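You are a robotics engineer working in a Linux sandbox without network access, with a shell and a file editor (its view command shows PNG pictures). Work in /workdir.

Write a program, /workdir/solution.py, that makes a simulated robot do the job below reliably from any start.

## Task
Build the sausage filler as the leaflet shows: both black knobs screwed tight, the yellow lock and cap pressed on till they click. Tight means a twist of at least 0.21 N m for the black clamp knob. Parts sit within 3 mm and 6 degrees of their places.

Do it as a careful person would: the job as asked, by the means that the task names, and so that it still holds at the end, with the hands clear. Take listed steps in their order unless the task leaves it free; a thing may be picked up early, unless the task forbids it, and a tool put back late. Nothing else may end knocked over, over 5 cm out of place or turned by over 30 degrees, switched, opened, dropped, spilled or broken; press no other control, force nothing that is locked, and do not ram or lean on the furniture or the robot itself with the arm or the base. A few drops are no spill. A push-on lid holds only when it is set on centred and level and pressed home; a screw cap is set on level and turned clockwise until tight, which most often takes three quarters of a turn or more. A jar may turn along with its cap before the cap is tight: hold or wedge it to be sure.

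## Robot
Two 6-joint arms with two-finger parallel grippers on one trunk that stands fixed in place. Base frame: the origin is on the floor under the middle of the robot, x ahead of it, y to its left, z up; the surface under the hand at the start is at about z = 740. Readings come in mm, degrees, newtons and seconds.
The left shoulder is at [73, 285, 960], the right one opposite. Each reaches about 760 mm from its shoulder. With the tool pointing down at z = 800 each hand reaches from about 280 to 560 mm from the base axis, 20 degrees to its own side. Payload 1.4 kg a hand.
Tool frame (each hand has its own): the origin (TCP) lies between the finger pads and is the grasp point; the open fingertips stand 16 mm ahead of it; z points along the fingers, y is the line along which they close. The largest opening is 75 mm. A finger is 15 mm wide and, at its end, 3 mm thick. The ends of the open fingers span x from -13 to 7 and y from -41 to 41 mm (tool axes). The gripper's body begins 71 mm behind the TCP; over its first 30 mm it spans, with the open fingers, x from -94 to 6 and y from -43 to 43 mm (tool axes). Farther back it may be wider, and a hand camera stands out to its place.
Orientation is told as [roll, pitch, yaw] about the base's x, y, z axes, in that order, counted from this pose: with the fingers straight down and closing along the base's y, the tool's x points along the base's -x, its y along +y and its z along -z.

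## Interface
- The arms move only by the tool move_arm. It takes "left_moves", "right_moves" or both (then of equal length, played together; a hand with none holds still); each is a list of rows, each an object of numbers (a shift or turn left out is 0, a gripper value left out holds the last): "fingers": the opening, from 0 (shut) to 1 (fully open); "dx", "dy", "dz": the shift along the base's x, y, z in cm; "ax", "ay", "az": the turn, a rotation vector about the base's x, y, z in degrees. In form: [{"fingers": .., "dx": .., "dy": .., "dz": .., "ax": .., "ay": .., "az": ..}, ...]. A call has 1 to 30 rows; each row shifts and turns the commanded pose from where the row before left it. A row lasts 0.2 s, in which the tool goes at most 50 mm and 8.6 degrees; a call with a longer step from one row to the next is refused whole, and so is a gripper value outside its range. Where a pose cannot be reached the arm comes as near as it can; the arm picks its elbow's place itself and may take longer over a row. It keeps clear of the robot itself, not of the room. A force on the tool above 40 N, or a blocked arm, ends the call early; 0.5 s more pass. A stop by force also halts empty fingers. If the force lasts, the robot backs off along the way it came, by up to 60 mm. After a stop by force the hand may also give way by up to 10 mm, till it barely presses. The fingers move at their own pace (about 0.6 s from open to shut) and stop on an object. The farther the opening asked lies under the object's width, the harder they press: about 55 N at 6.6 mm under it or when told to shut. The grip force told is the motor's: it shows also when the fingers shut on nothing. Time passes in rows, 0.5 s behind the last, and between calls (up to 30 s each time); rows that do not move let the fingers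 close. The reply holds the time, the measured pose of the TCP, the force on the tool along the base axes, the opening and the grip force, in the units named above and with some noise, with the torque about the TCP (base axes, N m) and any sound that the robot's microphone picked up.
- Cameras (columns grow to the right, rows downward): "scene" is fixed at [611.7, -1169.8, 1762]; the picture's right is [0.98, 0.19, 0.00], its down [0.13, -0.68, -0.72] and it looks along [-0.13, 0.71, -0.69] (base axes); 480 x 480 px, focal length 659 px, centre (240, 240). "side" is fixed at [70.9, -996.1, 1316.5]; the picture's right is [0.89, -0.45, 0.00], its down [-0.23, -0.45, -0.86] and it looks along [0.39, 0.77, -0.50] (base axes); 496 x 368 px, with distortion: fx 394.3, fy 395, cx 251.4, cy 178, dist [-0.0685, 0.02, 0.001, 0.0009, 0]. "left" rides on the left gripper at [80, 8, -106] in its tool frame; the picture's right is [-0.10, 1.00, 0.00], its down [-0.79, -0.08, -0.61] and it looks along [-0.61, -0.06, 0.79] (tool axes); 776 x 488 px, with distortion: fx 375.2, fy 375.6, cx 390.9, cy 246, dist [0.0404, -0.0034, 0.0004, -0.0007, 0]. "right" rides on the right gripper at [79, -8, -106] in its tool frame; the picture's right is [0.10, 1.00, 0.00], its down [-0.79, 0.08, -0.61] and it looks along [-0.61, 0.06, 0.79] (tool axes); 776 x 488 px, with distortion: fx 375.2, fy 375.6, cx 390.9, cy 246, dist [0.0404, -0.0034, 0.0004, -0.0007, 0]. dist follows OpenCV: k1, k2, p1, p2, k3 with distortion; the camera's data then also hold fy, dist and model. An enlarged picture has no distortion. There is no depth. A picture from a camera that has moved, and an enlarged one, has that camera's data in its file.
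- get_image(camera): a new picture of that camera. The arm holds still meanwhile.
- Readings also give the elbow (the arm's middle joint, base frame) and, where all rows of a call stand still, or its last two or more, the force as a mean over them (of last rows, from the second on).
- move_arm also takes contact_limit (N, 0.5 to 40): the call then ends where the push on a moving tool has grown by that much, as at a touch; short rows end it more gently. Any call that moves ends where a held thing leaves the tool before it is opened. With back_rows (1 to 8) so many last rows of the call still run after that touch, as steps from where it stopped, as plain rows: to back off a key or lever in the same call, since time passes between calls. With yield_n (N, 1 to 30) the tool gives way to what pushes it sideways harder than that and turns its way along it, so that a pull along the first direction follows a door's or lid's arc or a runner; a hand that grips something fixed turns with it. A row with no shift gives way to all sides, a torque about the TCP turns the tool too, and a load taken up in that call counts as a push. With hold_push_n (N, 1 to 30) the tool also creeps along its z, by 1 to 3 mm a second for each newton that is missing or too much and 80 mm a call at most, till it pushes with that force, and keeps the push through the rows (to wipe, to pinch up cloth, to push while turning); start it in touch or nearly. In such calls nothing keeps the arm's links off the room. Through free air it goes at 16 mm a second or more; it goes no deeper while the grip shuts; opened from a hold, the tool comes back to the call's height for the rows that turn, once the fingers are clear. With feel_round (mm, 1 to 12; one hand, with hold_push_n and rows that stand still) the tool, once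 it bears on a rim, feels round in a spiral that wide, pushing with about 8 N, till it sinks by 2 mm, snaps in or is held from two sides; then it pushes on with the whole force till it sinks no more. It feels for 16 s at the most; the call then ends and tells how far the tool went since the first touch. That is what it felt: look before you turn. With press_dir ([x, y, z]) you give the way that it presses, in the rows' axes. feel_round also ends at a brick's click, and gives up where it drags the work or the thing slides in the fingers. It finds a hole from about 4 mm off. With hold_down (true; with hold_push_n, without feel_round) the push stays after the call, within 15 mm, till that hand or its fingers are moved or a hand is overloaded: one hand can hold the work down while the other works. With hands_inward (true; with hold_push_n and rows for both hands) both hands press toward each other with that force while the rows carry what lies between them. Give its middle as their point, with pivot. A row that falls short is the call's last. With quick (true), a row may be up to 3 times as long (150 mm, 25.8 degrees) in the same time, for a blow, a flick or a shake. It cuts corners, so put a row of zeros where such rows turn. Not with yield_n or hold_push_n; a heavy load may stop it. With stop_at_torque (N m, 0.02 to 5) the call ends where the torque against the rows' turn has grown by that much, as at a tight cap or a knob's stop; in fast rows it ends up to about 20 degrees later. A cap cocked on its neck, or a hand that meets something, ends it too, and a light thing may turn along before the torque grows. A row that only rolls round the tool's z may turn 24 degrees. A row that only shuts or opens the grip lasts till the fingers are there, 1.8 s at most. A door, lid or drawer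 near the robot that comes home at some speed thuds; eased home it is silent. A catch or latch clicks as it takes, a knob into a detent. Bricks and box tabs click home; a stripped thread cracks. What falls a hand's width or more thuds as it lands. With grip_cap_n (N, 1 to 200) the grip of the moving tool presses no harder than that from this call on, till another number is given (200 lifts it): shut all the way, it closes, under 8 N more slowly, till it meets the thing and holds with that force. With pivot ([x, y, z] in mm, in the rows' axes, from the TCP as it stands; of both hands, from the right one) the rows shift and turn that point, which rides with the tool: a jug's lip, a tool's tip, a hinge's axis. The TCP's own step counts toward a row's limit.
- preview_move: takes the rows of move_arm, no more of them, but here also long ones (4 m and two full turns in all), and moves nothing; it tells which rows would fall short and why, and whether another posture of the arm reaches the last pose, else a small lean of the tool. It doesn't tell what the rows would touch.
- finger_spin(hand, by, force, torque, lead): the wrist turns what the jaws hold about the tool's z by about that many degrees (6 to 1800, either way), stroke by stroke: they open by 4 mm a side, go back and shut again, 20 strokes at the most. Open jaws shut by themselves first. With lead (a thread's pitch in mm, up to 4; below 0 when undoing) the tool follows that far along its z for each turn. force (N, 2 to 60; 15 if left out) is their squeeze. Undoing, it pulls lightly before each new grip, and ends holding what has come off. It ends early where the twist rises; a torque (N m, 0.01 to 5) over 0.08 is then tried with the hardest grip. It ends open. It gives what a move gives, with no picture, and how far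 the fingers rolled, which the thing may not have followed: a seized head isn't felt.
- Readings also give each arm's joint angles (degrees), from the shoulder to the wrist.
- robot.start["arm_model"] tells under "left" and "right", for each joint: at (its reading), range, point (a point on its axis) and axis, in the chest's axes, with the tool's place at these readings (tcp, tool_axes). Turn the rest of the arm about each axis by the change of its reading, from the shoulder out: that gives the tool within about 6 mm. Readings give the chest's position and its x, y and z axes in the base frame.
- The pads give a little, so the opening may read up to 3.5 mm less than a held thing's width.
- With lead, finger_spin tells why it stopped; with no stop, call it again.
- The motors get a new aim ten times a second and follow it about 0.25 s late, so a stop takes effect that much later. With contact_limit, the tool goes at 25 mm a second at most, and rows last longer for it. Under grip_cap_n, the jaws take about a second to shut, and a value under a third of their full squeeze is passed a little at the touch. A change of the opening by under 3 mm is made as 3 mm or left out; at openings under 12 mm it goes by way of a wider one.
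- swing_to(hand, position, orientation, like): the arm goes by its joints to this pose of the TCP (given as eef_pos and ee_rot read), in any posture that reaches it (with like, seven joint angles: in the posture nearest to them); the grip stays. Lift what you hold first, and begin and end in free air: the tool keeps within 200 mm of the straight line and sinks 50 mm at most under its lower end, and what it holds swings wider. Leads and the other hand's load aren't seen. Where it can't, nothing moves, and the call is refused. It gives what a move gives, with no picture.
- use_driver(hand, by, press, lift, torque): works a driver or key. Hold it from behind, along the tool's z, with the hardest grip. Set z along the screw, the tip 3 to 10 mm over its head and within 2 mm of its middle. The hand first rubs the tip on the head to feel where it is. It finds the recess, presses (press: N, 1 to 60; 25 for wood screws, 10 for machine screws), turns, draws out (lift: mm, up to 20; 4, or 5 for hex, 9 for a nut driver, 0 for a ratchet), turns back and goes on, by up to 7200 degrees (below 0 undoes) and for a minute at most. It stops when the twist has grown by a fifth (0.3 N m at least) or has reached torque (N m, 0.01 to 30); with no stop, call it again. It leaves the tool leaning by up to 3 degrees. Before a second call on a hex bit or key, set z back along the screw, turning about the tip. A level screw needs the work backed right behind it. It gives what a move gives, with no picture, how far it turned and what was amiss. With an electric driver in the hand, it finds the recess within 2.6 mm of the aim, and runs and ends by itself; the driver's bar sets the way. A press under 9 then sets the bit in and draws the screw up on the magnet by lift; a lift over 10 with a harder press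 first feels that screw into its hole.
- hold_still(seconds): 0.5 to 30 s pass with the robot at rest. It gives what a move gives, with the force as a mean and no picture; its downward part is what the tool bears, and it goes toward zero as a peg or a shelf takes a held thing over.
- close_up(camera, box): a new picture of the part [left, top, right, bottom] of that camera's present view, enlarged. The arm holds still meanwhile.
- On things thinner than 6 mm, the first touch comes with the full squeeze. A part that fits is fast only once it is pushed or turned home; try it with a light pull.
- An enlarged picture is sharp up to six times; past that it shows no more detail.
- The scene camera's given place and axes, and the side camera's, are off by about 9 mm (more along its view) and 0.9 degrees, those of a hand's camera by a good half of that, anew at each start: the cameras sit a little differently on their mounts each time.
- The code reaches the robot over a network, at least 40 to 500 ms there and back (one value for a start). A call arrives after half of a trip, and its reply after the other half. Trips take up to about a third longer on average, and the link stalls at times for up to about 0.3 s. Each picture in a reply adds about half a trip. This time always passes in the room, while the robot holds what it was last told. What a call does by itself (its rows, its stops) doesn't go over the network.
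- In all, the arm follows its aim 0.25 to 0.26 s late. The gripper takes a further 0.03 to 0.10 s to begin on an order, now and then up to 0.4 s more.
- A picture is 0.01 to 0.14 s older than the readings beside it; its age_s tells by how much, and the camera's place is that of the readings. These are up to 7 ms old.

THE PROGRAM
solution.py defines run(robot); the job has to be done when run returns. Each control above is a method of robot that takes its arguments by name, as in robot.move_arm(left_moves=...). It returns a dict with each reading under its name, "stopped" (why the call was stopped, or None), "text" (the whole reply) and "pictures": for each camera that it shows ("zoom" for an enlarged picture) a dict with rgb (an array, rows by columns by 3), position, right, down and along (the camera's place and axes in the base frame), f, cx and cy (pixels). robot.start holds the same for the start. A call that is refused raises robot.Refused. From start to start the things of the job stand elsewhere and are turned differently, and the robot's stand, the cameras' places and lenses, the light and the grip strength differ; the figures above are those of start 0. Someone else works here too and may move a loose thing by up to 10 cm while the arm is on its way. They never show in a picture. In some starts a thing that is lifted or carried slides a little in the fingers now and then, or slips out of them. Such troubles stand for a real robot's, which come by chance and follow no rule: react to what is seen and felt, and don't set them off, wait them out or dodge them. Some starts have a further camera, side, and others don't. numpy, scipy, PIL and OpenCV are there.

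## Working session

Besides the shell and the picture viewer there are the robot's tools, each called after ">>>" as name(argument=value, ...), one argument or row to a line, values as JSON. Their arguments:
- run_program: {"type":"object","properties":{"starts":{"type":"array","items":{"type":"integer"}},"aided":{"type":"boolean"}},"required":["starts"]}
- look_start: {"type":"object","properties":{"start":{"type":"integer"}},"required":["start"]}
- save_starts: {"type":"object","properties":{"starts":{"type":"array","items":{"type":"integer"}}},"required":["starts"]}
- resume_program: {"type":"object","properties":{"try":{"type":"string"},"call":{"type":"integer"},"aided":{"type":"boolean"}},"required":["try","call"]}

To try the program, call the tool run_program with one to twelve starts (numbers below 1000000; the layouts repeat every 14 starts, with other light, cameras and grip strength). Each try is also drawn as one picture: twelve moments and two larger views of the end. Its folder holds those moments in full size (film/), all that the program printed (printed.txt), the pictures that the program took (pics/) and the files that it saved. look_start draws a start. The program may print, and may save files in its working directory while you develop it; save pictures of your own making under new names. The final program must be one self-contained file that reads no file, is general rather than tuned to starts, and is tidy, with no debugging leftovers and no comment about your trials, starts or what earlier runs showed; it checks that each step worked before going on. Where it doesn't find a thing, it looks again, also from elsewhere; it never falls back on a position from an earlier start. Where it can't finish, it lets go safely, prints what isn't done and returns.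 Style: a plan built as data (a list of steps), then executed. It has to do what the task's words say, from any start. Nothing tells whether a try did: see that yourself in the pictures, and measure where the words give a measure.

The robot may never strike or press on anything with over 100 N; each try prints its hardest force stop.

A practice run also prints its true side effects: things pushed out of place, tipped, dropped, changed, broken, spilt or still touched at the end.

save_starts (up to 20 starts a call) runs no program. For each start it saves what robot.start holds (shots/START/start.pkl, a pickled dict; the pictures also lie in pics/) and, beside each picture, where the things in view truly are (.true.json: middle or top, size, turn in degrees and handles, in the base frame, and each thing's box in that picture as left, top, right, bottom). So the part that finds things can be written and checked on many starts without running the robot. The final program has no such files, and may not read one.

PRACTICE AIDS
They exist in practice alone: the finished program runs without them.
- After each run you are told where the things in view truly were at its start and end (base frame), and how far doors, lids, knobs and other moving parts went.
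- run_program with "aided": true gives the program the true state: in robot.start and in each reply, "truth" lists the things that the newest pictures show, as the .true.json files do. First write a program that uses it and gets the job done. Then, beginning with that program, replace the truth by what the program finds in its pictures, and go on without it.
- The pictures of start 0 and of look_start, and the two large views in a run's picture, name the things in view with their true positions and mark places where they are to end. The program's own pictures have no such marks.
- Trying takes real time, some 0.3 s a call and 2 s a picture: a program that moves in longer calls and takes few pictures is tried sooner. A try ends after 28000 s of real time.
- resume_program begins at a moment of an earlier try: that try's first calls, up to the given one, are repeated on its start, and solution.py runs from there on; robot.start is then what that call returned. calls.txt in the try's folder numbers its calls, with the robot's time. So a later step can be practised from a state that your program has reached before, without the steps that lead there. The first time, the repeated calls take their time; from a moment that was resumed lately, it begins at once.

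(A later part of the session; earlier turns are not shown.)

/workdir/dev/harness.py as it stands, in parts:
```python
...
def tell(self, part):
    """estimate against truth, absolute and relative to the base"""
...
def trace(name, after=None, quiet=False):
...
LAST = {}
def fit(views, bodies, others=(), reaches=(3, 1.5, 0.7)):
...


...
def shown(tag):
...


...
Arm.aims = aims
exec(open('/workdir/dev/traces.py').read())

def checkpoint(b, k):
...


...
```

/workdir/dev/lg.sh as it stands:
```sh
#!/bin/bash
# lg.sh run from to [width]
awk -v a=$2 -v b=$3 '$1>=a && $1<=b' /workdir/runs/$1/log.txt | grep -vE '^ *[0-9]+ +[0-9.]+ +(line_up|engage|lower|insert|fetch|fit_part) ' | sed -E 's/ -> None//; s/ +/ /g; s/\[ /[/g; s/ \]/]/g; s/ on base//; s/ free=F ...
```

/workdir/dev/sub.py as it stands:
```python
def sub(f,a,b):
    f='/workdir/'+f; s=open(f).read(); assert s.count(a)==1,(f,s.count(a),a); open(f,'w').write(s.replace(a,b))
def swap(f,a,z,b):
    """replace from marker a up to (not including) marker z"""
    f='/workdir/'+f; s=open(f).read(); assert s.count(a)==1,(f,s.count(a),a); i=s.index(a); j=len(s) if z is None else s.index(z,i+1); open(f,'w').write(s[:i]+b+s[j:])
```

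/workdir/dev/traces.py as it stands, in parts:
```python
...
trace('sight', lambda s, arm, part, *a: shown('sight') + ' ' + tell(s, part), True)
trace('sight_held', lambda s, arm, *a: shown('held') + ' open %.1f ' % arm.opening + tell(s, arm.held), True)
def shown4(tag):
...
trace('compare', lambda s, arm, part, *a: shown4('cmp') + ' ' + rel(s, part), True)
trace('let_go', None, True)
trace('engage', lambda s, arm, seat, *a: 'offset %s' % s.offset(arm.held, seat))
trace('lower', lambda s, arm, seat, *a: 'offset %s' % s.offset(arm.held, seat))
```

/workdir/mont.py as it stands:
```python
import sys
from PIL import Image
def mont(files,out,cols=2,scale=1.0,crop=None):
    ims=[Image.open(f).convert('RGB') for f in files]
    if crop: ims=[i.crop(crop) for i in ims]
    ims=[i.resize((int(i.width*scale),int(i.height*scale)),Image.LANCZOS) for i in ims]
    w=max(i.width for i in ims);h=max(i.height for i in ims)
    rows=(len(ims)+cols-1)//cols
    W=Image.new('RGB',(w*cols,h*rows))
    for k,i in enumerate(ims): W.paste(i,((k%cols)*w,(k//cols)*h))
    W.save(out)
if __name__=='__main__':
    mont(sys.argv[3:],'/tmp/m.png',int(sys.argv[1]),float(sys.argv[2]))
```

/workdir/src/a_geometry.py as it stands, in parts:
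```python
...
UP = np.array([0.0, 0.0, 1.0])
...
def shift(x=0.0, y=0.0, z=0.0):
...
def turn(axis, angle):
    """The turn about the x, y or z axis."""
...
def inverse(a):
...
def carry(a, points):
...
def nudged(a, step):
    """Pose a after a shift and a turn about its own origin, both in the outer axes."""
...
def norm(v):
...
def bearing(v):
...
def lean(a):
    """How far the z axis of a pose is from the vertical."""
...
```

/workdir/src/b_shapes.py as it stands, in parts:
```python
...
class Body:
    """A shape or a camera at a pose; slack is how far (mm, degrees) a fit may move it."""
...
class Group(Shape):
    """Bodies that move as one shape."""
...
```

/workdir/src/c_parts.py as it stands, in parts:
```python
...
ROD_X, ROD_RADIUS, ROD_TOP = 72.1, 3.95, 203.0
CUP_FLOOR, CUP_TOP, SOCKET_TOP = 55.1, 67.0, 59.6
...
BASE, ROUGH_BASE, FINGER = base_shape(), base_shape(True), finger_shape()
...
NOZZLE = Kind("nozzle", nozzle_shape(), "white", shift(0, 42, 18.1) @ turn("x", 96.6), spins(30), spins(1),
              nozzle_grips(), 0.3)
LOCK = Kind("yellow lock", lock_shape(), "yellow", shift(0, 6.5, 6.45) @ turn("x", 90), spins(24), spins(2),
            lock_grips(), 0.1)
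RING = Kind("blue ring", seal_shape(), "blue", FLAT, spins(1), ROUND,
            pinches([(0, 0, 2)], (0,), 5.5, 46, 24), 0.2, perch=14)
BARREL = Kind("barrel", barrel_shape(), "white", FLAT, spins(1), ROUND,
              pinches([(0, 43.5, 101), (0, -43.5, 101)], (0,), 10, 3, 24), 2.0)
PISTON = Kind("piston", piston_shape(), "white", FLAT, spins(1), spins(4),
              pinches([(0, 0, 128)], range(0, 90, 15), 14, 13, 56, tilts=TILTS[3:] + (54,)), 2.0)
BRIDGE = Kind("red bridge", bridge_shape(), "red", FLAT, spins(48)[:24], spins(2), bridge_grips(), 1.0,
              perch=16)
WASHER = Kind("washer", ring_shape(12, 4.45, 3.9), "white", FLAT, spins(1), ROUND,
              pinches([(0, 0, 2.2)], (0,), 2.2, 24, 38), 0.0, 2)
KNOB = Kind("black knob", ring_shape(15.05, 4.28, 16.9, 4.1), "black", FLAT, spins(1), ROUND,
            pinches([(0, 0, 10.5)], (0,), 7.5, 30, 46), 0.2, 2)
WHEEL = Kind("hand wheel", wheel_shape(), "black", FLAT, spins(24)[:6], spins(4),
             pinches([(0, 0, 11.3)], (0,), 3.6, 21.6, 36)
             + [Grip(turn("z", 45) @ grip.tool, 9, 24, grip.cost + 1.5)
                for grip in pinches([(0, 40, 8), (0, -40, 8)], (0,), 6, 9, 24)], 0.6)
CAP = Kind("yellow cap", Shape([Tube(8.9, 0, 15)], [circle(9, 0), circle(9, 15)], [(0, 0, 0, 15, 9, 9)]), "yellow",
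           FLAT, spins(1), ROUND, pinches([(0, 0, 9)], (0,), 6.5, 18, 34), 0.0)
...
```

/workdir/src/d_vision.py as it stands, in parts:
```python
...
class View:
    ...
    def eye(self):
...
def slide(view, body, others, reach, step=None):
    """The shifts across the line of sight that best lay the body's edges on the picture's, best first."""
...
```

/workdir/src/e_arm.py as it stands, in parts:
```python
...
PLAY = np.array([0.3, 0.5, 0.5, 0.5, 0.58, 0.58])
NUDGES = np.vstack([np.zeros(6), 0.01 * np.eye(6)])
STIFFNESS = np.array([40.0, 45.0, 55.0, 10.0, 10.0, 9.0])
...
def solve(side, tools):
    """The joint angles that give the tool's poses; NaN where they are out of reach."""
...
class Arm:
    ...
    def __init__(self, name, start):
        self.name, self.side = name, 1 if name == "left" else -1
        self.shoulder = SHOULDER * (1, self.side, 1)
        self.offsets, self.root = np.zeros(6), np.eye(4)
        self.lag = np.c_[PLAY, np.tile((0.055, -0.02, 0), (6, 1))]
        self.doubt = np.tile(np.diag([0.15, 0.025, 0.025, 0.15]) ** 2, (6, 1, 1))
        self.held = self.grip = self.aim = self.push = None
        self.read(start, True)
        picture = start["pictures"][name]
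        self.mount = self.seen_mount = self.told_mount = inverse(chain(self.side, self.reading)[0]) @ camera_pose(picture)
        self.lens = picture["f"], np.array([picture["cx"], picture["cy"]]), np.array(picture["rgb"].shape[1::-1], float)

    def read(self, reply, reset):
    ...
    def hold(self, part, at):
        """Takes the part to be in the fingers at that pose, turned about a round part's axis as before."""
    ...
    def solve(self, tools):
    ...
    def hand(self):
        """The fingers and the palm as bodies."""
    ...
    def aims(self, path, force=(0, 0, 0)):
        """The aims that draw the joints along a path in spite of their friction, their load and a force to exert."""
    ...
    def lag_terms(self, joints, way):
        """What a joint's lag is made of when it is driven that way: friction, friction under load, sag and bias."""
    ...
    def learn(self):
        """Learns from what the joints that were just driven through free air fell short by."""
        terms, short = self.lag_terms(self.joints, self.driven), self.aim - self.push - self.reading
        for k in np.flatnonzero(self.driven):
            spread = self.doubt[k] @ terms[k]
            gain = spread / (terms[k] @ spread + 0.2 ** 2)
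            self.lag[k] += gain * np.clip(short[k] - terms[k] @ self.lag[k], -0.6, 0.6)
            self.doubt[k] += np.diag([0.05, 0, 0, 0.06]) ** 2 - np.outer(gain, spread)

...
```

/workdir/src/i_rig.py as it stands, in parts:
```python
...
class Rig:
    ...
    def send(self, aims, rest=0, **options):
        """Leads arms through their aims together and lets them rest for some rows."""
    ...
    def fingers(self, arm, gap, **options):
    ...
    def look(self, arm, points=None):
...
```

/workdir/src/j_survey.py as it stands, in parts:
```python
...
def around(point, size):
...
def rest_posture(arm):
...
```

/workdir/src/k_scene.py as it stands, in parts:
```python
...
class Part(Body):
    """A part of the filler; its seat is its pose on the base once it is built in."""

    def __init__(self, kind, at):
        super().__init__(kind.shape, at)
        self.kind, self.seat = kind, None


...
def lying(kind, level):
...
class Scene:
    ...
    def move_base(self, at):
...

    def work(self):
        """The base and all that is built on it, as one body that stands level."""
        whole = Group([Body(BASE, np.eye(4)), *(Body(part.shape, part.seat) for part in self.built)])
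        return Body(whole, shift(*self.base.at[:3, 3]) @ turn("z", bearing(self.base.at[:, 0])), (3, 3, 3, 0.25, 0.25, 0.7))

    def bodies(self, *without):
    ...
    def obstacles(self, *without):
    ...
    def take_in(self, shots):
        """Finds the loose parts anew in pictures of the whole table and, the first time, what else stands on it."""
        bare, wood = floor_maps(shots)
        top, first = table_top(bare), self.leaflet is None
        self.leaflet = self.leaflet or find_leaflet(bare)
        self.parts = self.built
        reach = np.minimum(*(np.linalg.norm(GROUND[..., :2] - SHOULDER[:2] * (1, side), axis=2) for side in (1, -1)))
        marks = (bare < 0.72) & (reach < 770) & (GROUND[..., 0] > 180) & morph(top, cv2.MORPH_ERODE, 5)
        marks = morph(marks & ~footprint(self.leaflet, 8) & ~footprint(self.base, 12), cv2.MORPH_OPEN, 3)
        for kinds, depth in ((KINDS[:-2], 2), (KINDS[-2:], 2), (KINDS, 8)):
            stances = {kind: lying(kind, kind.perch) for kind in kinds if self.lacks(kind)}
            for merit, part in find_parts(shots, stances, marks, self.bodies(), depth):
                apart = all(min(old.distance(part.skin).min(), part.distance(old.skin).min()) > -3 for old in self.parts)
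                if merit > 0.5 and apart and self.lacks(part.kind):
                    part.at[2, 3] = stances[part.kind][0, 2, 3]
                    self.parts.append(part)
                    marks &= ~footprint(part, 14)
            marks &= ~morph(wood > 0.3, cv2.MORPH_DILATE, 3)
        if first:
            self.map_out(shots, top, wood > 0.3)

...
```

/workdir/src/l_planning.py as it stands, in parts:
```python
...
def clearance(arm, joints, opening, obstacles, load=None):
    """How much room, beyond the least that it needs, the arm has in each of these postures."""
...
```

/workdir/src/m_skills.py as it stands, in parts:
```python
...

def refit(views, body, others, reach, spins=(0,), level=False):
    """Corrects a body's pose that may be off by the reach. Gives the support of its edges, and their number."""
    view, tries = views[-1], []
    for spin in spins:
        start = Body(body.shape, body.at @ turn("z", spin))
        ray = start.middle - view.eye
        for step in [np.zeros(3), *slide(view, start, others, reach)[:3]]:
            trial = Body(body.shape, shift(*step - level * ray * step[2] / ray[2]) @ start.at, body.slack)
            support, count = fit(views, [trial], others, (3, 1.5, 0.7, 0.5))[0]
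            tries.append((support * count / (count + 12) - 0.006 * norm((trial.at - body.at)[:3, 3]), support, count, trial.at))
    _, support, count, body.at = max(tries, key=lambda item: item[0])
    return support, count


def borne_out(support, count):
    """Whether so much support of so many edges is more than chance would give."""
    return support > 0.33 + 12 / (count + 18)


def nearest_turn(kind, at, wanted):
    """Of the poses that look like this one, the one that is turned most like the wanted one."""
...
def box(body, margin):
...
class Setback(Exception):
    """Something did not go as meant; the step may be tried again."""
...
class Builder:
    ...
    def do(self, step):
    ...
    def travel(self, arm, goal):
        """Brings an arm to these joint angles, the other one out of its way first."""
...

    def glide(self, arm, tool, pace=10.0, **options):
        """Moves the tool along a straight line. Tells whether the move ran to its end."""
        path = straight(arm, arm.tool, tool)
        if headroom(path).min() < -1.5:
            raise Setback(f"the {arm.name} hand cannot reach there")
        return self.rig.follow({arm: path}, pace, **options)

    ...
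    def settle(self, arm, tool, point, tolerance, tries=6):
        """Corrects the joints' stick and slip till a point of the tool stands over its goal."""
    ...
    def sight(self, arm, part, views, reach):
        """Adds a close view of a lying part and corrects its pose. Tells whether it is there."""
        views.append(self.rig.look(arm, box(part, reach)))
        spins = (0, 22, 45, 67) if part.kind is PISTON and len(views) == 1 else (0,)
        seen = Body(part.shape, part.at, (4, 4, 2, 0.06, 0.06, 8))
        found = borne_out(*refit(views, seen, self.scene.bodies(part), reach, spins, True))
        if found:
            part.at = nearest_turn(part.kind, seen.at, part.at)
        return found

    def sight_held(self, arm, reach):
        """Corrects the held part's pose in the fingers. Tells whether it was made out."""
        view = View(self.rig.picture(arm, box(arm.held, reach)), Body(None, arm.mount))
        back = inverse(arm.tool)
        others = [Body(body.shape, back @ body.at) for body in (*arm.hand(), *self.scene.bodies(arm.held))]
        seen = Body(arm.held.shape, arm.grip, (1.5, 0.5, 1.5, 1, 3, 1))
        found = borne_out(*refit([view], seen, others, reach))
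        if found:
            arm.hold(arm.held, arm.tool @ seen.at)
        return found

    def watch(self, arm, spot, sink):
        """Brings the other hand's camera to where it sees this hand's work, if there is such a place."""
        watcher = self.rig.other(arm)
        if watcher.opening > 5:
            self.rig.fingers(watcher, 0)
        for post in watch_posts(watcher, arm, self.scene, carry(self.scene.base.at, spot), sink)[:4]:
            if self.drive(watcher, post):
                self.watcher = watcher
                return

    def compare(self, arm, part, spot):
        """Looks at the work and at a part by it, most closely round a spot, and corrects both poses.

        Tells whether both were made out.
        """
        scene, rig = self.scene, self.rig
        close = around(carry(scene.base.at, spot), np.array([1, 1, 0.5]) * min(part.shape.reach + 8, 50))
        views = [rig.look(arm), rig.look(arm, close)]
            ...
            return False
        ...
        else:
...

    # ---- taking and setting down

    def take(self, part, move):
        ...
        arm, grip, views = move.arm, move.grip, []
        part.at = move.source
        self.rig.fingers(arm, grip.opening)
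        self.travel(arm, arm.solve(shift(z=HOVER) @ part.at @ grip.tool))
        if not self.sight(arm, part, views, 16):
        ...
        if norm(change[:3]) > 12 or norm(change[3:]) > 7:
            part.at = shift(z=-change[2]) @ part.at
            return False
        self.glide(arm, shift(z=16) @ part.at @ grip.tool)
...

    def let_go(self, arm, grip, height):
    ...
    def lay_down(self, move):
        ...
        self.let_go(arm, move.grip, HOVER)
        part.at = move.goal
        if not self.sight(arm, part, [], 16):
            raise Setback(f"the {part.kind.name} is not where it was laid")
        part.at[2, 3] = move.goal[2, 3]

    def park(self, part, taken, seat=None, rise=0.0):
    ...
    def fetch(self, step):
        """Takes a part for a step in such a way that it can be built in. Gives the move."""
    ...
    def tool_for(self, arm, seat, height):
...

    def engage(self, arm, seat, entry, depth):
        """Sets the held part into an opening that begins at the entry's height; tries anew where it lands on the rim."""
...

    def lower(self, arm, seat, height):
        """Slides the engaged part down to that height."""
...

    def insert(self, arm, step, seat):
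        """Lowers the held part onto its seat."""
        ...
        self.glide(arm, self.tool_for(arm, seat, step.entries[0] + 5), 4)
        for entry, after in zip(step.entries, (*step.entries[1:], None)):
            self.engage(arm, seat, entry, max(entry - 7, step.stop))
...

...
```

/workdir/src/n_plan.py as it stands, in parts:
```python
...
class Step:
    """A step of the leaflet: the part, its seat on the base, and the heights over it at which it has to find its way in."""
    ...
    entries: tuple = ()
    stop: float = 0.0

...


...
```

```bash
cd /workdir && dev/lg.sh 024_start11 126 410 190 | grep -vE "settle|glide" | head -90
```

```text
 126 295.6 do fit_part barrel
 126 295.6 take barrel Move(right tilt 39->41 cost 4.0)
 128 303.6 drive left [-40.3 -0.6 100.6 79.9 90 -25.3] -> True q [-40 -1 101 80 90 -25] F [5 3 2]
 129 309.4 drive right [30 64 34.7 48.7 111.5 30.8] -> True q [31 64 36 48 112 31] F [-10 -6 -1]
 130 309.4 sight right barrel  16 -> False sup 0.41/122 err [-1.5 1.3 -0] est [-234.1 196 55.4] true [-233.1 196.3 55] tilt 2.0/0 yaw -6.8/-25.0
 130 309.4 SKIP the barrel is not where it was
 130 309.4 #### checkpoint before step 5 cpu 2
 130 309.4 do fit_part piston
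 130 309.4 take piston Move(right tilt 27->26 cost 1.9)
 132 315.7 drive right [30.8 32.1 81.8 40.5 93 7.4] -> True q [31 32 82 41 93 8] F [8 4 -1]
 133 315.7 sight right piston  16 -> True sup 0.61/146 err [4 0.1 0.3] est [-173.7 53.9 89.6] true [-173.2 49.1 89] tilt 0.6/0 yaw 7.0/9.0
 135 319.6 sight right piston  5 -> True sup 0.57/307 err [3.7 -0.1 0.6] est [-173.4 53.6 89.9] true [-173.2 49.1 89] tilt 0.7/0 yaw 7.5/9.0
 140 329.1 sight_held right 6 -> True sup 0.68/143 open 12.9 err [0.3 -2.8 0.3] est [-172.8 50.2 133.6] true [-175.2 49.1 133] tilt 3.6/0 yaw 7.7/9.0
 140 329.1 =take -> True opening 12.9
 141 334.4 drive right [10.4 13.6 74.5 69.2 87.3 -6.5] -> True q [11 13 75 69 87 -7] F [8 2 2]
 142 334.4 sight_held right 8 -> True sup 0.60/141 open 12.9 err [-2.4 -4.1 -0.6] est [0.6 -2.6 274.5] true [-2.8 0.1 275] tilt 0.6/3 yaw 2.3/4.0
 143 341.5 drive left [49.2 25.5 66.5 50.1 78.6 4.1] -> True q [49 25 67 50 78 4] F [-5 6 -3]
 147 341.5 compare right piston [-0 0 169.1] -> True sup 0.71/737 0.41/468 true [-2.9 -0.9 274] relerr [-1.2 -1.8 2.4] base [-0.2 -5.2 -1.1 0.6] tilt 0.5/3 yaw 89.5/92
 152 347.8 compare right piston [-0 0 169.1] -> True sup 0.70/736 0.59/469 true [1.2 1 263] relerr [-1.9 -1.6 1.9] base [1.4 -5.3 -1.3 1.5] tilt 1.0/3 yaw 89.3/92
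 155 358.4 =engage offset [1.7 -1.7 103.2 -0 -0.2 -0]
 159 370.5 =lower offset [1.4 -0.9 2 0.1 -0.1 -0]
 163 370.5 compare right piston [-0 0 59.1] -> True sup 0.77/657 0.57/399 true [2.2 1.9 149] relerr [0.5 -0.1 1.9] base [1.7 -3.4 -1.4 0.2] tilt 1.5/1 yaw 91.2/93
 166 379.6 let_go right  30 
 170 379.6 compare right piston [-0 0 237.6] -> True sup 0.74/563 0.57/374 true [3.2 -0.1 148] relerr [-0.1 0.2 1.7] base [3.2 -2 -0.6 0.1] tilt 0.2/0 yaw 91.3/93
 170 379.6 #### checkpoint before step 6 cpu 9
 170 379.6 do fit_part red bridge
 170 379.6 take red bridge Move(right tilt 12->12 cost 4.1)
 172 390.1 drive left [-40.3 -0.6 100.6 79.9 90 -25.3] -> True q [-40 -1 101 80 90 -25] F [5 2 1]
 173 396.3 drive right [-12.8 41.1 92.7 49.1 101.7 -79.1] -> True q [-13 41 93 49 102 -79] F [0 -1 2]
 174 396.3 sight right red bridge  16 -> True sup 0.87/158 err [-0.6 -4.2 -0.8] est [215.3 -4.7 21.5] true [213.3 -0.4 21] tilt 0.3/0 yaw 66.3/-114.0
 176 399.6 sight right red bridge  5 -> True sup 0.77/292 err [-0.3 -4.3 -0.5] est [215.4 -4.4 21.8] true [213.3 -0.4 21] tilt 0.3/0 yaw 66.2/-114.0
 180 407.5 sight_held right 6 -> True sup 0.85/102 open 43.7 err [-1 -3.9 0.2] est [214.9 -4 60.5] true [213.3 0.6 59] tilt 0.7/0 yaw 66.3/-114.0
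 180 407.5 =take -> True opening 43.7
 182 419.9 drive right [0.6 23.4 75 82.7 77.5 88.7] -> True q [1 23 76 83 78 89] F [0 -0 1]
 183 419.9 sight_held right 8 -> True sup 0.71/103 open 43.7 err [-0.3 -1.1 -0.9] est [0.4 -3.1 254.7] true [2.2 -0.1 255] tilt 0.6/1 yaw -88.2/92.0
 184 427.4 drive left [67.5 24.3 46.9 71 108.2 43.7] -> True q [68 25 46 71 108 44] F [-1 3 -1]
 188 427.4 compare right red bridge [0 0 238] -> True sup 0.52/732 0.73/477 true [1.1 -1 254] relerr [-2.4 0.6 -2.8] base [0.6 -1.2 2.5 -0.4] tilt 0.7/1 yaw 0.3/-180
 193 433.7 compare right red bridge [0 0 238] -> True sup 0.65/671 0.81/436 true [2.1 -1.1 250] relerr [0.3 0.3 -0.4] base [0.8 -1.6 -0.3 -0] tilt 0.4/1 yaw -0.6/-180
 197 445.4 =engage offset [-0.6 0.5 60.5 0.1 -0 0.1]
 201 453.8 =lower offset [0.9 -1.1 39.5 -0.1 0.1 -0]
 205 453.8 compare right red bridge [0 0 203] -> True sup 0.67/803 0.72/400 true [-0.9 -1 217] relerr [-2.4 -0.9 -1.1] base [0 -3.5 -2.2 0.4] tilt 0.9/0 yaw -0.4/-180
 218 478.8 compare right red bridge [0 0 203] -> True sup 0.66/810 0.76/402 true [-0.8 0 217] relerr [-2.1 -1.5 -0.9] base [0.9 -2.3 -0.5 0.4] tilt 1.3/1 yaw 0.2/-179
 231 503.4 compare right red bridge [0 0 203] -> True sup 0.63/873 0.54/427 true [0.2 1 217] relerr [-2 3.2 -4.7] base [-2.7 -3.1 2.7 -0.2] tilt 1.4/2 yaw 1.0/-179
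 244 529.1 compare right red bridge [0 0 203] -> True sup 0.62/835 0.76/378 true [1.2 -0 217] relerr [-2.5 -0.5 -2.1] base [-0.9 -2.5 0.3 0.2] tilt 0.5/1 yaw -0.5/-180
 257 553.6 compare right red bridge [0 0 203] -> True sup 0.61/834 0.86/375 true [0.2 1 217] relerr [-1.6 -0.7 -0.7] base [0.4 -3.3 -1.5 0.2] tilt 1.9/2 yaw 0.9/-179
 270 579.7 compare right red bridge [0 0 203] -> True sup 0.64/797 0.53/382 true [-0.8 2 216] relerr [0.4 0.9 -5.8] base [1.1 -4 0.2 0] tilt 0.5/5 yaw 0.6/-179
 283 605.3 compare right red bridge [0 0 203] -> True sup 0.64/851 0.46/406 true [-0.8 2 216] relerr [-0.3 -1.6 -9.8] base [-0 -3.2 1.6 0.1] tilt 1.1/6 yaw -0.4/-180
 290 623.1 =engage offset [0.3 0.5 20 0.4 0.2 0.3]
 291 626 =lower offset [0.2 -0.3 -10.6 -1 0.2 0]
 295 626 compare right red bridge [0 0 171] -> True sup 0.63/952 0.72/299 true [0.2 -0 174] relerr [0.7 1.8 -1.2] base [1.3 -3.1 1 0] tilt 1.8/1 yaw -0.0/-179
 298 635.3 let_go right  30 
 302 635.3 compare right red bridge [0 0 180.5] -> True sup 0.68/1081 0.80/428 true [0.2 -0 174] relerr [0.2 0.6 -0.5] base [-1.2 -1.7 -0.6 0.1] tilt 0.1/0 yaw 0.2/-179
 302 635.3 #### checkpoint before step 7 cpu 25
 302 635.3 do fit_part washer
 302 635.3 take washer Move(right tilt 18->18 cost 2.0)
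 304 647.3 drive left [-40.3 -0.6 100.6 79.9 90 -25.3] -> True q [-40 -1 101 80 90 -25] F [5 3 2]
 305 652.3 MOVED sausage filler base [414.0, -232.0, 841] [399.0, -275.0, 841]
 305 652.3 MOVED filling nozzle [318.0, -236.0, 773] [322.0, -334.0, 773]
 305 652.3 MOVED blue sealing ring [419.0, -231.0, 797] [402.0, -271.0, 797]
 305 652.3 ! move_arm {} stopped in row 15 (right hand): the held thing left the tool; the commanded pose is now the measured one
 305 652.3 SKIP the right hand was stopped on its way
 305 652.3 #### checkpoint before step 8 cpu 26
 305 652.3 do fit_part washer
 305 652.3 take washer Move(right tilt 18->18 cost 2.1)
 307 658 drive right [-22.3 58.4 60.7 43.5 88.2 -7.1] -> True q [-23 60 61 41 90 -7] F [-10 4 1]
 308 658 sight right washer  16 -> True sup 0.99/108 err [0.4 -5.1 1.4] est [269.6 107 4.7] true [255.7 -33.4 2] tilt 0.3/0 yaw -15.0/170.0
 310 660.6 sight right washer  5 -> True sup 0.91/214 err [1.2 -5.2 0.4] est [269.7 107.8 3.6] true [255.7 -33.4 2] tilt 0.3/0 yaw -15.0/170.0
 319 679.5 sight_held right 6 -> True sup 0.89/94 open 22.6 err [0.1 -5.6 0.8] est [263.8 99.8 32] true [246.7 -35.3 30] tilt 1.4/2 yaw -14.9/171.0
 319 679.5 =take -> True opening 22.6
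 320 686.2 drive right [21 19.9 83.2 59.8 90.8 3.7] -> True q [22 22 85 60 95 4] F [0 -0 2]
 321 686.2 sight_held right 8 -> True sup 0.89/94 open 22.6 err [1.4 -3.3 0.5] est [-60.7 -4.8 202] true [-76 68.3 201] tilt 5.3/6 yaw 16.0/-159.0
 322 693.5 drive left [52.3 7.6 87.5 42.2 90.6 4.6] -> True q [52 8 88 42 91 4] F [-4 6 -4]
 326 693.5 compare right washer [-72.1 -0 203] -> False sup 0.13/1266 0.83/267 true [-76.6 67.5 200] relerr [15.5 -73.3 1] base [14.9 38.4 -0.6 -35.9] tilt 5.5/6 yaw 104.0/-107
 331 701 compare right washer [-72.1 -0 203] -> False sup 0.15/1224 0.48/236 true [-80.8 78.4 199] relerr [9.1 -78.5 0.4] base [14.9 38.4 -0.6 -35.9] tilt 1.1/1 yaw 104.7/-106
 344 726.7 compare right washer [-72.1 -0 203] -> False sup 0.14/1151 0.49/273 true [-81.4 77.6 207] relerr [11.1 -78 0.1] base [14.9 38.4 -0.6 -35.9] tilt 0.6/1 yaw 104.6/-106
 357 753.7 compare right washer [-72.1 -0 203] -> False sup 0.14/1153 0.52/228 true [-82.2 78.2 207] relerr [10.6 -78.3 0.6] base [14.9 38.4 -0.6 -35.9] tilt 0.5/1 yaw 104.7/-105
 364 769.1 compare right washer [-72.1 -0 203] -> False sup 0.15/1213 0.45/247 true [-71.8 75.2 208] relerr [9.9 -72.5 0.1] base [14.9 38.4 -0.6 -35.9] tilt 3.0/3 yaw 103.9/-106
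 377 797 compare right washer [-72.1 -0 203] -> False sup 0.14/1157 0.49/270 true [-83 78.9 208] relerr [10.2 -79.1 1.1] base [14.9 38.4 -0.6 -35.9] tilt 0.7/1 yaw 104.6/-105
 384 811.8 compare right washer [-72.1 -0 203] -> False sup 0.14/1153 0.48/276 true [-82.2 78.2 208] relerr [9.9 -78.8 0.4] base [14.9 38.4 -0.6 -35.9] tilt 0.4/0 yaw 105.1/-105
 391 826.8 compare right washer [-72.1 -0 203] -> False sup 0.13/1149 0.51/281 true [-81.6 79 209] relerr [10.6 -78 0.3] base [14.9 38.4 -0.6 -35.9] tilt 0.5/0 yaw 104.7/-105
 398 845.9 =engage offset [-0.5 -0 10 -0.7 -0.2 0.2]
 399 848.6 =lower offset [4.5 2.5 -0.1 0.6 -1.6 -0.4]
 403 848.6 compare right washer [-72.1 -0 181] -> False sup 0.15/1170 0.49/221 true [-77.2 78.1 182] relerr [9.6 -75.7 0.9] base [14.9 38.4 -0.6 -35.9] tilt 1.6/2 yaw 104.5/-105
 405 855.7 ! move_arm {} heard: thud
 406 858.4 let_go right  30 
 410 858.4 compare right washer [-72.1 -0 184.9] -> False sup 0.14/1235 0.19/310 true [-52.1 94 2] relerr [-20 -94 181] base [14.9 38.4 -0.6 -35.9] tilt 0.2/180 yaw 105.0/76
 410 858.4 #### checkpoint before step 9 cpu 42
```

View /workdir/runs/024_start11/ov/0130_sight.jpg

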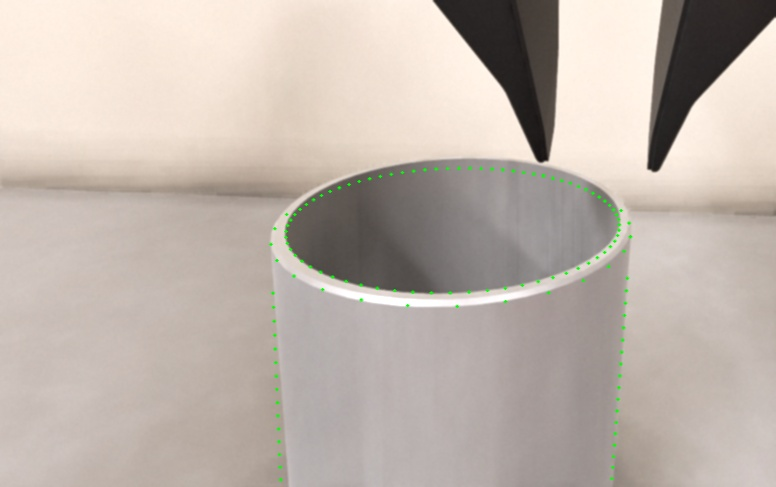

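```bash
cd /workdir && dev/lg.sh 024_start11 286 305 190 | grep -E "settle|glide"; grep -A7 -E "^(29[6-8]|303) move_arm" runs/024_start11/replies.txt | grep -E "move_arm|right_eef|right_gr" | cut -c1-120; grep -E "^right_(gripper_width|eef_pos)" runs/024_start11/replies.txt | head -0; cp runs/024_start11/ov/0302_cmp.jpg /tmp/a.jpg; python3 mont.py 1 0.8 /tmp/a.jpg
```

```text
 289 620.2 settle right [420 -219.7 967.3] [-20.5 -0.5 15] 0.70 miss [1.4 1.4 3.9 0.6 -0.4 -0.1] F [1 2 -2]
 290 623.1 glide right [420 -219.7 957.8] 2 force=[0 0 0] -> True miss [-0.3 0.3 5 -0.2 0.4 -0.3] F [3 0 0]
 291 626 glide right [420.1 -219.9 932.8] 5 force=[0 0 0] -> True miss [0.3 0.1 10.5 -0.1 -1 -0] F [-0 -2 8]
 296 631.3 glide right [419.6 -219.6 922.6] -> True miss [-0.3 0.3 0.5 0 0 0] F [2 -3 9]
296 move_arm {} clock: 631.3
297 move_arm {} clock: 632.6
298 move_arm {} clock: 635.3
303 move_arm {} clock: 640.9
```

View /tmp/m.png

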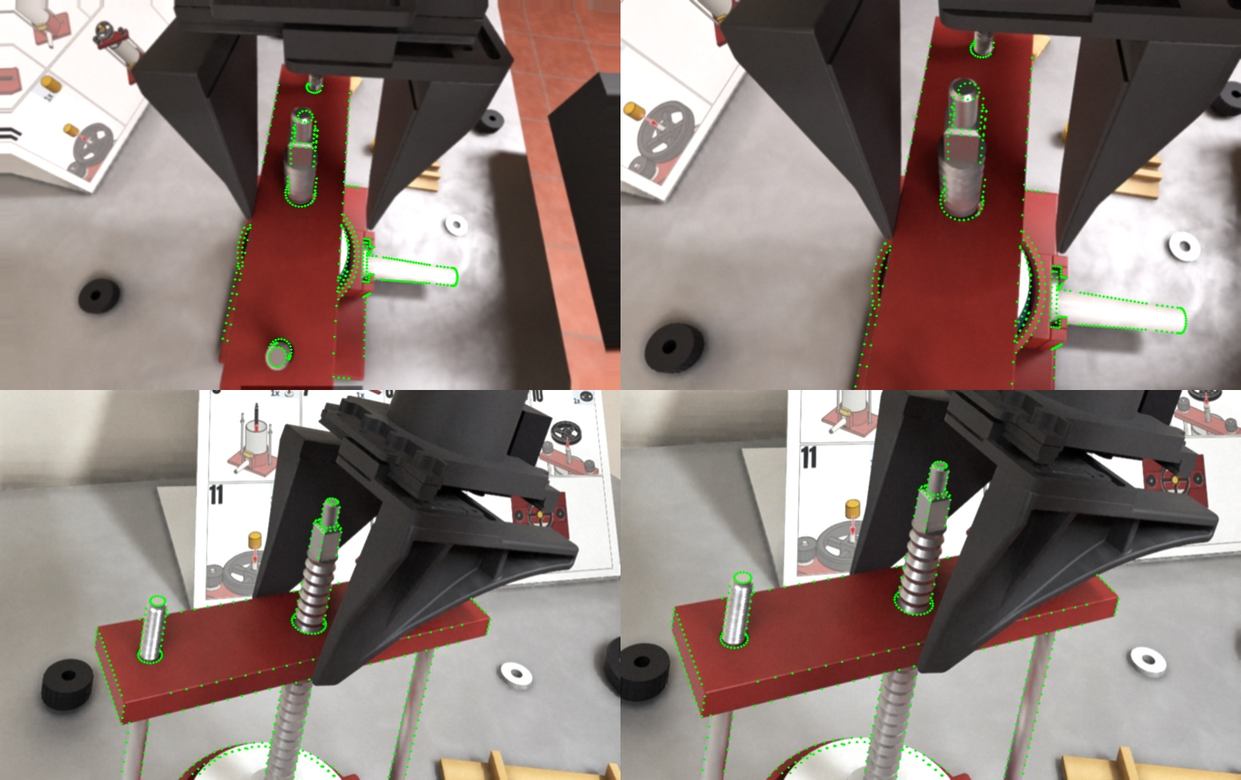

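```bash
cd /workdir && export OMP_NUM_THREADS=1 && cat > dev/lagshow.py <<'E'
import numpy as np,sys
np.set_printoptions(precision=2,suppress=True,linewidth=200,floatmode='fixed')
d=np.loadtxt('/workdir/runs/%s/lag.txt'%sys.argv[1],ndmin=2)
for r in d[(d[:,0]>=int(sys.argv[2]))&(d[:,0]<=int(sys.argv[3]))]:
    q,lag,push,drv,pred,mov=[r[3+6*k:9+6*k] for k in range(6)]
    print(int(r[0]),' | '.join('%+.1f %+.2f/%+.2f'%(mov[j],lag[j]-push[j],pred[j]) if drv[j] else '   .  %+.2f     '%(lag[j]-push[j]) for j in (0,1,2,3,4)))
E
python3 dev/lagshow.py 024_start11 182 232; dev/lg.sh 024_start11 189 220 150 | grep -E "settle|glide"
```

```text
182 +13.5 +0.20/+0.25 | -18.6 +1.22/+0.91 | -17.0 -0.01/+0.58 | +33.2 +0.56/+0.70 | -24.4 -1.17/-0.57
184 +108.2 +0.22/+0.21 | +25.1 +1.02/+1.23 | -54.0 -0.65/-1.16 | -9.1 -0.57/-0.72 | +18.2 +0.81/+0.70
189 -0.2 -0.25/-0.37 | -0.8 -1.42/-1.25 | +1.9 +0.35/+0.39 | -1.8 -0.30/-0.31 |    .  -1.04     
194 +0.5 +0.29/+0.24 | -0.1 -1.16/-1.34 | +1.0 +0.28/+0.38 | -1.3 -0.10/-0.30 | +0.3 +0.37/+0.56
195    .  +0.25      |    .  -1.14      |    .  +0.07      | +0.1 +0.71/+0.63 | -0.3 -1.18/-0.87
196    .  +0.25      |    .  -1.12      |    .  +0.07      | -0.1 -0.11/-0.23 | -0.2 -1.02/-1.01
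206 -0.3 -0.49/-0.31 | +0.8 +1.97/+1.01 | +0.2 +0.45/+0.35 | -0.7 -0.67/-0.18 | +0.3 +1.34/+0.48
207 -0.2 -0.44/-0.39 | +1.0 +2.15/+1.28 | +0.1 +0.53/+0.38 | -0.5 -0.88/-0.36 | +0.9 +1.81/+0.75
208    .  -0.47      | +0.9 +2.34/+1.50 | +0.2 +0.60/+0.43 | -0.5 -1.06/-0.53 | +1.1 +2.04/+0.98
209    .  -0.45      | +0.8 +2.52/+1.71 | +0.2 +0.69/+0.48 | -0.5 -1.26/-0.71 | +1.1 +2.25/+1.19
210    .  -0.37      | +0.8 +2.70/+1.91 | +0.2 +0.75/+0.55 | -0.5 -1.41/-0.89 | +1.1 +2.55/+1.39
211    .  -0.32      | +0.8 +2.82/+2.10 | +0.2 +0.93/+0.61 | -0.5 -1.68/-1.05 | +1.2 +2.65/+1.59
219 -0.2 -0.53/-0.41 |    .  +2.43      | +1.2 +1.86/+0.71 | -1.6 -2.58/-1.25 | +0.5 +2.35/+1.78
220 -0.1 -0.51/-0.45 |    .  +2.40      | +1.1 +1.99/+0.91 | -1.3 -2.65/-1.44 | +0.6 +2.62/+1.96
221    .  -0.46      |    .  +2.39      | +1.1 +2.13/+1.10 | -1.2 -2.82/-1.64 | +0.7 +3.02/+2.16
222    .  -0.41      |    .  +2.32      | +1.0 +2.37/+1.29 | -1.2 -3.01/-1.83 | +0.9 +3.21/+2.35
223    .  -0.35      |    .  +2.32      | +1.1 +2.48/+1.49 | -1.2 -3.13/-2.02 | +0.9 +3.42/+2.54
224    .  -0.30      |    .  +2.48      | +1.0 +2.42/+1.68 | -1.1 -3.01/-2.21 | +0.9 +3.61/+2.74
232 -0.8 -0.31/-0.47 | -0.1 -0.55/-1.10 | +1.0 +1.31/+1.87 | +0.2 +1.41/+0.31 | -1.2 +0.35/-0.66
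 189 433.7 glide right [418.1 -219.8 1000] 4 -> True miss [-0.1 0.7 1.2 -0 -0.2 0.1] F [8 0 2]
 196 442.5 settle right [418.6 -217.7 994.2] [-18.4 -0.1 10.5] 0.70 miss [-0.5 0 0.1 -0 0.3 0.2] F [7 -0 2]
 197 445.4 glide right [418.6 -217.7 984.7] 2 force=[0 0 0] -> True miss [-0.4 -0.6 -0.5 0 0.1 -0.1] F [-0 -0 0]
 198 448.5 glide right [418.9 -217.3 961.7] 5 force=[0 0 0] -> True miss [1.2 0.1 -4.5 -0.1 -0 -0.2] F [3 -1 7]
 199 450.4 glide right [418.2 -217.5 961.7] 5 force=[-0 -0 -3] -> True miss [0.6 0.3 -3.7 0 -0.1 -0.2] F [4 -2 12]
 200 452.1 glide right [418.2 -217.7 961.7] 5 force=[-0 -0 -6] -> True miss [0.8 0.7 -3.3 0 -0.2 -0.1] F [1 -1 15]
 201 453.8 glide right [418 -218.1 961.7] 5 force=[-0 -0 -9] -> True miss [0.4 0.5 -2.5 -0.1 -0.1 0] F [2 -2 20]
 211 468.7 settle right [419.3 -221.4 958.2] [-18.4 -0.1 11.4] 0.70 miss [1 -2.5 -7.2 -1.1 0.4 0.1] F [-4 1 6]
 212 472.4 glide right [419.3 -221.3 948.7] 2 force=[0 0 0] -> True miss [0.1 -2 -16.5 -1.6 0.7 0.5] F [3 -0 15]
 213 476.1 glide right [419.3 -221.3 948.7] 2 force=[-0 -0 -3.5] -> True miss [0.5 -2.3 -16 -1.5 0.7 0.1] F [-3 -2 18]
 214 478.8 glide right [419.3 -221.4 959.7] 3 -> True miss [0.8 -2.4 -5.7 -0.9 0.1 -0.2] F [-7 1 2]
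```

```bash
cd /workdir && python3 - <<'E'
exec(open('dev/sub.py').read())
sub('src/e_arm.py','''NUDGES = np''','''USUAL_LAG = np.c_[PLAY, np.tile((0.055, -0.02, 0), (6, 1))]
NUDGES = np''')
sub('src/e_arm.py','''        self.lag = np.c_[PLAY, np.tile((0.055, -0.02, 0), (6, 1))]
        self.doubt = np.tile(np.diag([0.15, 0.025, 0.025, 0.15]) ** 2, (6, 1, 1))
''','''        self.lag, self.doubt = USUAL_LAG.copy(), np.tile(np.diag([0.15, 0.025, 0.025, 0.15]) ** 2, (6, 1, 1))
''')
sub('src/e_arm.py','''        terms, short = self.lag_terms(self.joints, self.driven), self.aim - self.push - self.reading
''','''        terms = self.lag_terms(self.joints, self.driven)
        usual, bound = (terms * USUAL_LAG).sum(1), 0.55 + 0.05 * np.abs(terms[:, 2])
        short = np.clip(self.aim - self.push - self.reading, usual - bound, usual + bound)
''')
sub('src/e_arm.py','gain * np.clip(short[k] - terms[k] @ self.lag[k], -0.6, 0.6)','gain * (short[k] - terms[k] @ self.lag[k])')
sub('src/k_scene.py','''    """A part of the filler; its seat is its pose on the base once it is built in."""

    def __init__(self, kind, at):
        super().__init__(kind.shape, at)
        self.kind, self.seat = kind, None
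''','''    """A part of the filler. Once built in, it has a place on the base and a seat, where it was seen to sit."""

    def __init__(self, kind, at):
        super().__init__(kind.shape, at)
        self.kind, self.stance, self.place, self.seat = kind, at, None, None

    def lay(self, at):
        """Puts the part there and turns it that way, but as high and as upright as its stance has it."""
        spin = (at @ inverse(self.stance))[:2, :2]
        self.at = turn("z", bearing((spin[0, 0] + spin[1, 1], spin[1, 0] - spin[0, 1]))) @ self.stance
        self.at[:2, 3] = at[:2, 3]
''')
sub('src/k_scene.py','''                    part.at[2, 3] = stances[part.kind][0, 2, 3]
''','''                    part.stance = stances[part.kind][0]
                    part.lay(part.at)
''')
sub('src/k_scene.py','''    def work(self):
        """The base and all that is built on it, as one body that stands level."""
        whole = Group([Body(BASE, np.eye(4)), *(Body(part.shape, part.seat) for part in self.built)])
''','''    def work(self, *without):
        """The base and what is built on it, as one body that stands level."""
        whole = Group([Body(BASE, np.eye(4)), *(Body(part.shape, part.seat) for part in self.built if part not in without)])
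''')
swap('src/m_skills.py','def refit(','def borne_out','''def refit(views, body, others, reach, guesses=(), level=False):
    """Corrects a body's pose, or one of some further guesses at it, that may be off by the reach.

    Gives the support of its edges, and their number.
    """
    view, tries = views[-1], []
    for guess in (body.at, *guesses):
        start = Body(body.shape, guess)
        ray = start.middle - view.eye
        for step in [np.zeros(3), *slide(view, start, others, reach)[:3]]:
            trial = Body(body.shape, shift(*step - level * ray * step[2] / ray[2]) @ guess, body.slack)
            support, count = fit(views, [trial], others, (3, 1.5, 0.7, 0.5))[0]
            tries.append((support * count / (count + 12) - 0.006 * norm((trial.at - body.at)[:3, 3]), support, count, trial.at))
    _, support, count, body.at = max(tries, key=lambda item: item[0])
    return support, count


''')
swap('src/m_skills.py','''        spins = (0, 22, 45, 67)''','''        if found:
            part.at = nearest''','''        guesses = [part.at @ turn("z", spin) for spin in (22, 45, 67) if part.kind is PISTON and len(views) == 1]
        seen = Body(part.shape, part.at, (4, 4, 2, 0.06, 0.06, 8))
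        found = borne_out(*refit(views, seen, self.scene.bodies(part), reach, guesses, True))
''')
swap('src/m_skills.py','''    def sight_held(''','''        if found:
            arm.hold''','''    def sight_held(self, arm, reach, view=None):
        """Corrects the held part's pose in the fingers. Tells whether it was made out."""
        view, back = copy.copy(view or self.rig.look(arm, box(arm.held, reach))), inverse(arm.tool)
        view.camera = Body(None, arm.mount)
        others = [Body(body.shape, back @ body.at) for body in (*arm.hand(), *self.scene.bodies(arm.held))]
        seen = Body(arm.held.shape, arm.grip, (1.5, 0.5, 1.5, 1, 3, 1))
        guesses = [shift(z=10) @ turn("y", swing) @ shift(z=-10) @ arm.grip for swing in (-5, 5)]
        found = borne_out(*refit([view], seen, others, reach, guesses))
''')
swap('src/m_skills.py','''    def compare(''','''    # ---- taking and''','''    def compare(self, arm, part, spot, host=None):
        """Looks at the work and at a part by it, most closely round a spot, and corrects both poses.

        A host is a built-in part whose seat is corrected too. Tells whether all was made out.
        """
        scene, rig = self.scene, self.rig
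        close = around(carry(scene.base.at, spot), np.array([1, 1, 0.5]) * min(part.shape.reach + 8, 50))
        views = [rig.look(arm), rig.look(arm, close)]
        if part is arm.held:
            self.sight_held(arm, 4, views[part.shape.reach < 50])
        work, seen = scene.work(), Body(part.shape, part.at, (1, 1, 1, 1, 1, 1) if part is arm.held else (3, 3, 3, 3, 3, 4))
        others = [*arm.hand(), *(body for body in scene.loose if body is not part)]
        moved = copy.copy(work)
        support, count = refit(views[:1], moved, [seen, *others], 10)
        work.at = moved.at if support > 0.62 and count > 100 else work.at
        camera, step = Body(None, np.eye(4)), np.zeros(3)
        if self.watcher:
            far = [rig.look(self.watcher, np.vstack([box(scene.base, 0), box(part, 0)])), rig.look(self.watcher, close)]
            moved = Body(work.shape, work.at, (5, 5, 5, 0.4, 0.4, 0.7))
            refit(far[:1], moved, [seen, *others], 16)
            camera = far[0].camera = far[1].camera = Body(None, work.at @ inverse(moved.at) @ far[0].camera.at)
            moved = Body(part.shape, seen.at, (2, 2, 2, 1, 1, 1))
            refit(far, moved, [work, *others], 9)
            views, step, camera.slack = views + far, moved.middle - seen.middle, (5, 5, 5, 0.4, 0.4, 0.4)
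        starts, tries = (work.at, camera.at, seen.at), []
        for share in (0, 1) if norm(step) > 1 else (0,):
            work.at, camera.at = (shift(*(share - 1) * step) @ at for at in starts[:2])
            seen.at = shift(*share * step) @ starts[2]
            supports = fit(views, [work, seen], others, (3, 1.5, 0.8, 0.5))
            tries.append((supports[0][0] + supports[1][0], supports, work.at, seen.at, camera.at))
        _, supports, work.at, seen.at, camera.at = max(tries, key=lambda item: item[0])
        if not all(borne_out(*support) for support in supports):
            return False
        if host:
            work.shape, moved = scene.work(host).shape, Body(host.shape, work.at @ host.seat, (0.5, 0.5, 0.3, 0.3, 0.3, 2))
            if borne_out(*fit(views, [work, seen, moved], others, (2, 1, 0.5))[2]):
                host.seat = inverse(work.at) @ moved.at
        scene.move_base(work.at)
        if part is arm.held:
            arm.hold(part, seen.at)
        else:
            part.at = nearest_turn(part.kind, seen.at, part.at)
        return True

''')
sub('src/m_skills.py','''        part.at = move.source
        self.rig.fingers(arm, grip.opening)
''','''        part.at = part.stance = move.source
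        self.spread(arm, grip.opening)
''')
sub('src/m_skills.py','''            part.at = shift(z=-change[2]) @ part.at
''','''            part.lay(part.at)
''')
sub('src/m_skills.py','''        part.at = move.goal
''','''        part.at = part.stance = move.goal
''')
sub('src/m_skills.py','''        part.at[2, 3] = move.goal[2, 3]
''','''        part.lay(part.at)
''')
sub('src/m_skills.py','''        if watcher.opening > 5:
            self.rig.fingers(watcher, 0)
''','''        self.spread(watcher, 0)
''')
sub('src/m_skills.py','''    def glide(self''','''    def spread(self, arm, gap):
        """Sets the gap of the empty fingers, after drawing back if they lack the room."""
        if abs(gap - arm.opening) > 3:
            if min(clearance(arm, arm.joints, opening, self.scene.obstacles())[0]
                   for opening in np.linspace(arm.opening, gap, 8)) < 8:
                self.travel(arm, rest_posture(arm))
            self.rig.fingers(arm, gap)

    def glide(self''')
swap('src/m_skills.py','''    def engage(''','''    def lower(''','''    def engage(self, arm, seat, entry, depth, host):
        """Sets the held part into an opening that begins at the entry's height; tries anew where it lands on the rim.

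        Gives the seat, moved to where the host has the opening.
        """
        part, spot = arm.held, seat[:3, 3] + entry * UP
        for _ in range(10):
            if not self.compare(arm, part, spot, host) and not self.compare(arm, part, spot):
                raise Setback(f"the {part.kind.name} cannot be made out over the base")
            change = host.seat @ inverse(host.place) if host else np.eye(4)
            aim = nudged(seat, (*(carry(change, spot) - spot)[:2], 0, 0, 0, bearing(change[:, 0]) * (part.kind is WHEEL)))
            self.settle(arm, self.tool_for(arm, aim, entry + 2.5), arm.grip[:3, 3], 0.7)
            goal = self.tool_for(arm, aim, depth)
            for attempt in (lambda: self.glide(arm, goal, 2, free=False), lambda: self.rub(arm, goal)):
                attempt()
                offset = self.offset(part, aim)
                if offset[2] < max(entry - 3.5, depth + 1.5) and norm(offset[:2]) < 3:
                    return aim
            self.glide(arm, self.tool_for(arm, aim, entry + 4), 3, free=False)
        raise Setback(f"the {part.kind.name} does not go in")

    def rub(self, arm, goal):
        """Pushes lightly towards the goal while circling round it."""
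        angles, radii = np.linspace(0, 720, 17), 1.8 * np.sin(np.linspace(0, np.pi, 17)) ** 0.5
        path = arm.solve(np.array([shift(*carry(turn("z", a), (r, 0, 0))) @ goal for a, r in zip(angles, radii)]))
        self.rig.send({arm: arm.aims(path, -2 * UP)}, 3)

''')
swap('src/m_skills.py','''        for entry, after in zip(''',None,'''        for entry, after, host in zip(step.entries, (*step.entries[1:], None), (*step.hosts, None, None)):
            floor = after + 3 if after else step.stop
            host = next((part for part in self.scene.built if part.kind is host), None)
            self.lower(arm, self.engage(arm, seat, entry, max(entry - 7, floor), host), floor)

    def fit_part(self, step):
        move = self.fetch(step)
        arm, seat = move.arm, shift(z=-step.release) @ inverse(self.scene.base.at) @ move.goal
        self.insert(arm, step, seat)
        part = arm.held
        self.let_go(arm, move.grip, 30)
        part.at = self.scene.base.at @ seat
        self.compare(arm, part, seat[:3, 3] + part.shape.high[2] * UP)
        part.place, part.seat = seat, inverse(self.scene.base.at) @ part.at
''')
swap('src/n_plan.py','''    stop: float = 0.0''',None,'''    hosts: tuple = ()
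    stop: float = 0.0

    @property
    def release(self):
        return max(self.stop, 2.5)


PLAN = [
    Step("survey"),
    Step("fit_part", NOZZLE, shift(0, -56.5, 34) @ turn("x", 90), (43,)),
    Step("fit_part", LOCK, shift(0, -58.95, SOCKET_TOP), (7,), stop=2.0),
    Step("fit_part", RING, shift(z=CUP_FLOOR), (12,), stop=5.5),
    Step("fit_part", BARREL, shift(z=CUP_FLOOR + 4), (8,)),
    Step("fit_part", PISTON, shift(z=CUP_FLOOR + 4), (110,), (BARREL,)),
    Step("fit_part", BRIDGE, shift(z=169.2), (69, 43, 34), (PISTON, PISTON)),
    Step("fit_part", WASHER, shift(ROD_X, 0, 179), (24,)),
    Step("fit_part", WASHER, shift(-ROD_X, 0, 179), (24,)),
    Step("fit_part", KNOB, shift(ROD_X, 0, 183), (20,), stop=14.0),
    Step("fit_part", KNOB, shift(-ROD_X, 0, 183), (20,), stop=14.0),
    Step("fit_part", WHEEL, shift(z=212), (26, 16), (PISTON, PISTON)),
    Step("fit_part", CAP, shift(z=227), (11,), (PISTON,), 4.0),
]
''')
sub('dev/traces.py',"trace('let_go', None, True)","trace('let_go', None, True)\ntrace('rub', moved, True)")
sub('dev/traces.py',"lambda s, arm, *a: shown('held') + ' open %.1f ' % arm.opening + tell(s, arm.held), True)","lambda s, arm, *a: shown('held') + ' open %.1f ' % arm.opening + tell(s, arm.held).split(' on base')[0] + ' tilt %.1f' % lean(arm.held.at), True)")
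E
cat > dev/x1.py <<'E'
def experiment(b, first):
    for p in b.scene.parts:
        if not hasattr(p, 'stance'):
            p.place = p.seat; p.stance = lying(p.kind, p.kind.perch)[0]
            if p.seat is None: p.lay(p.at)
    for k in range(first, 9):
        LAST['k'] = k
        b.do(PLAN[k])
        checkpoint(b, k + 1)
E
./build.sh dev/x1.py 023_start11 126
```

```text
2364 solution.py
```

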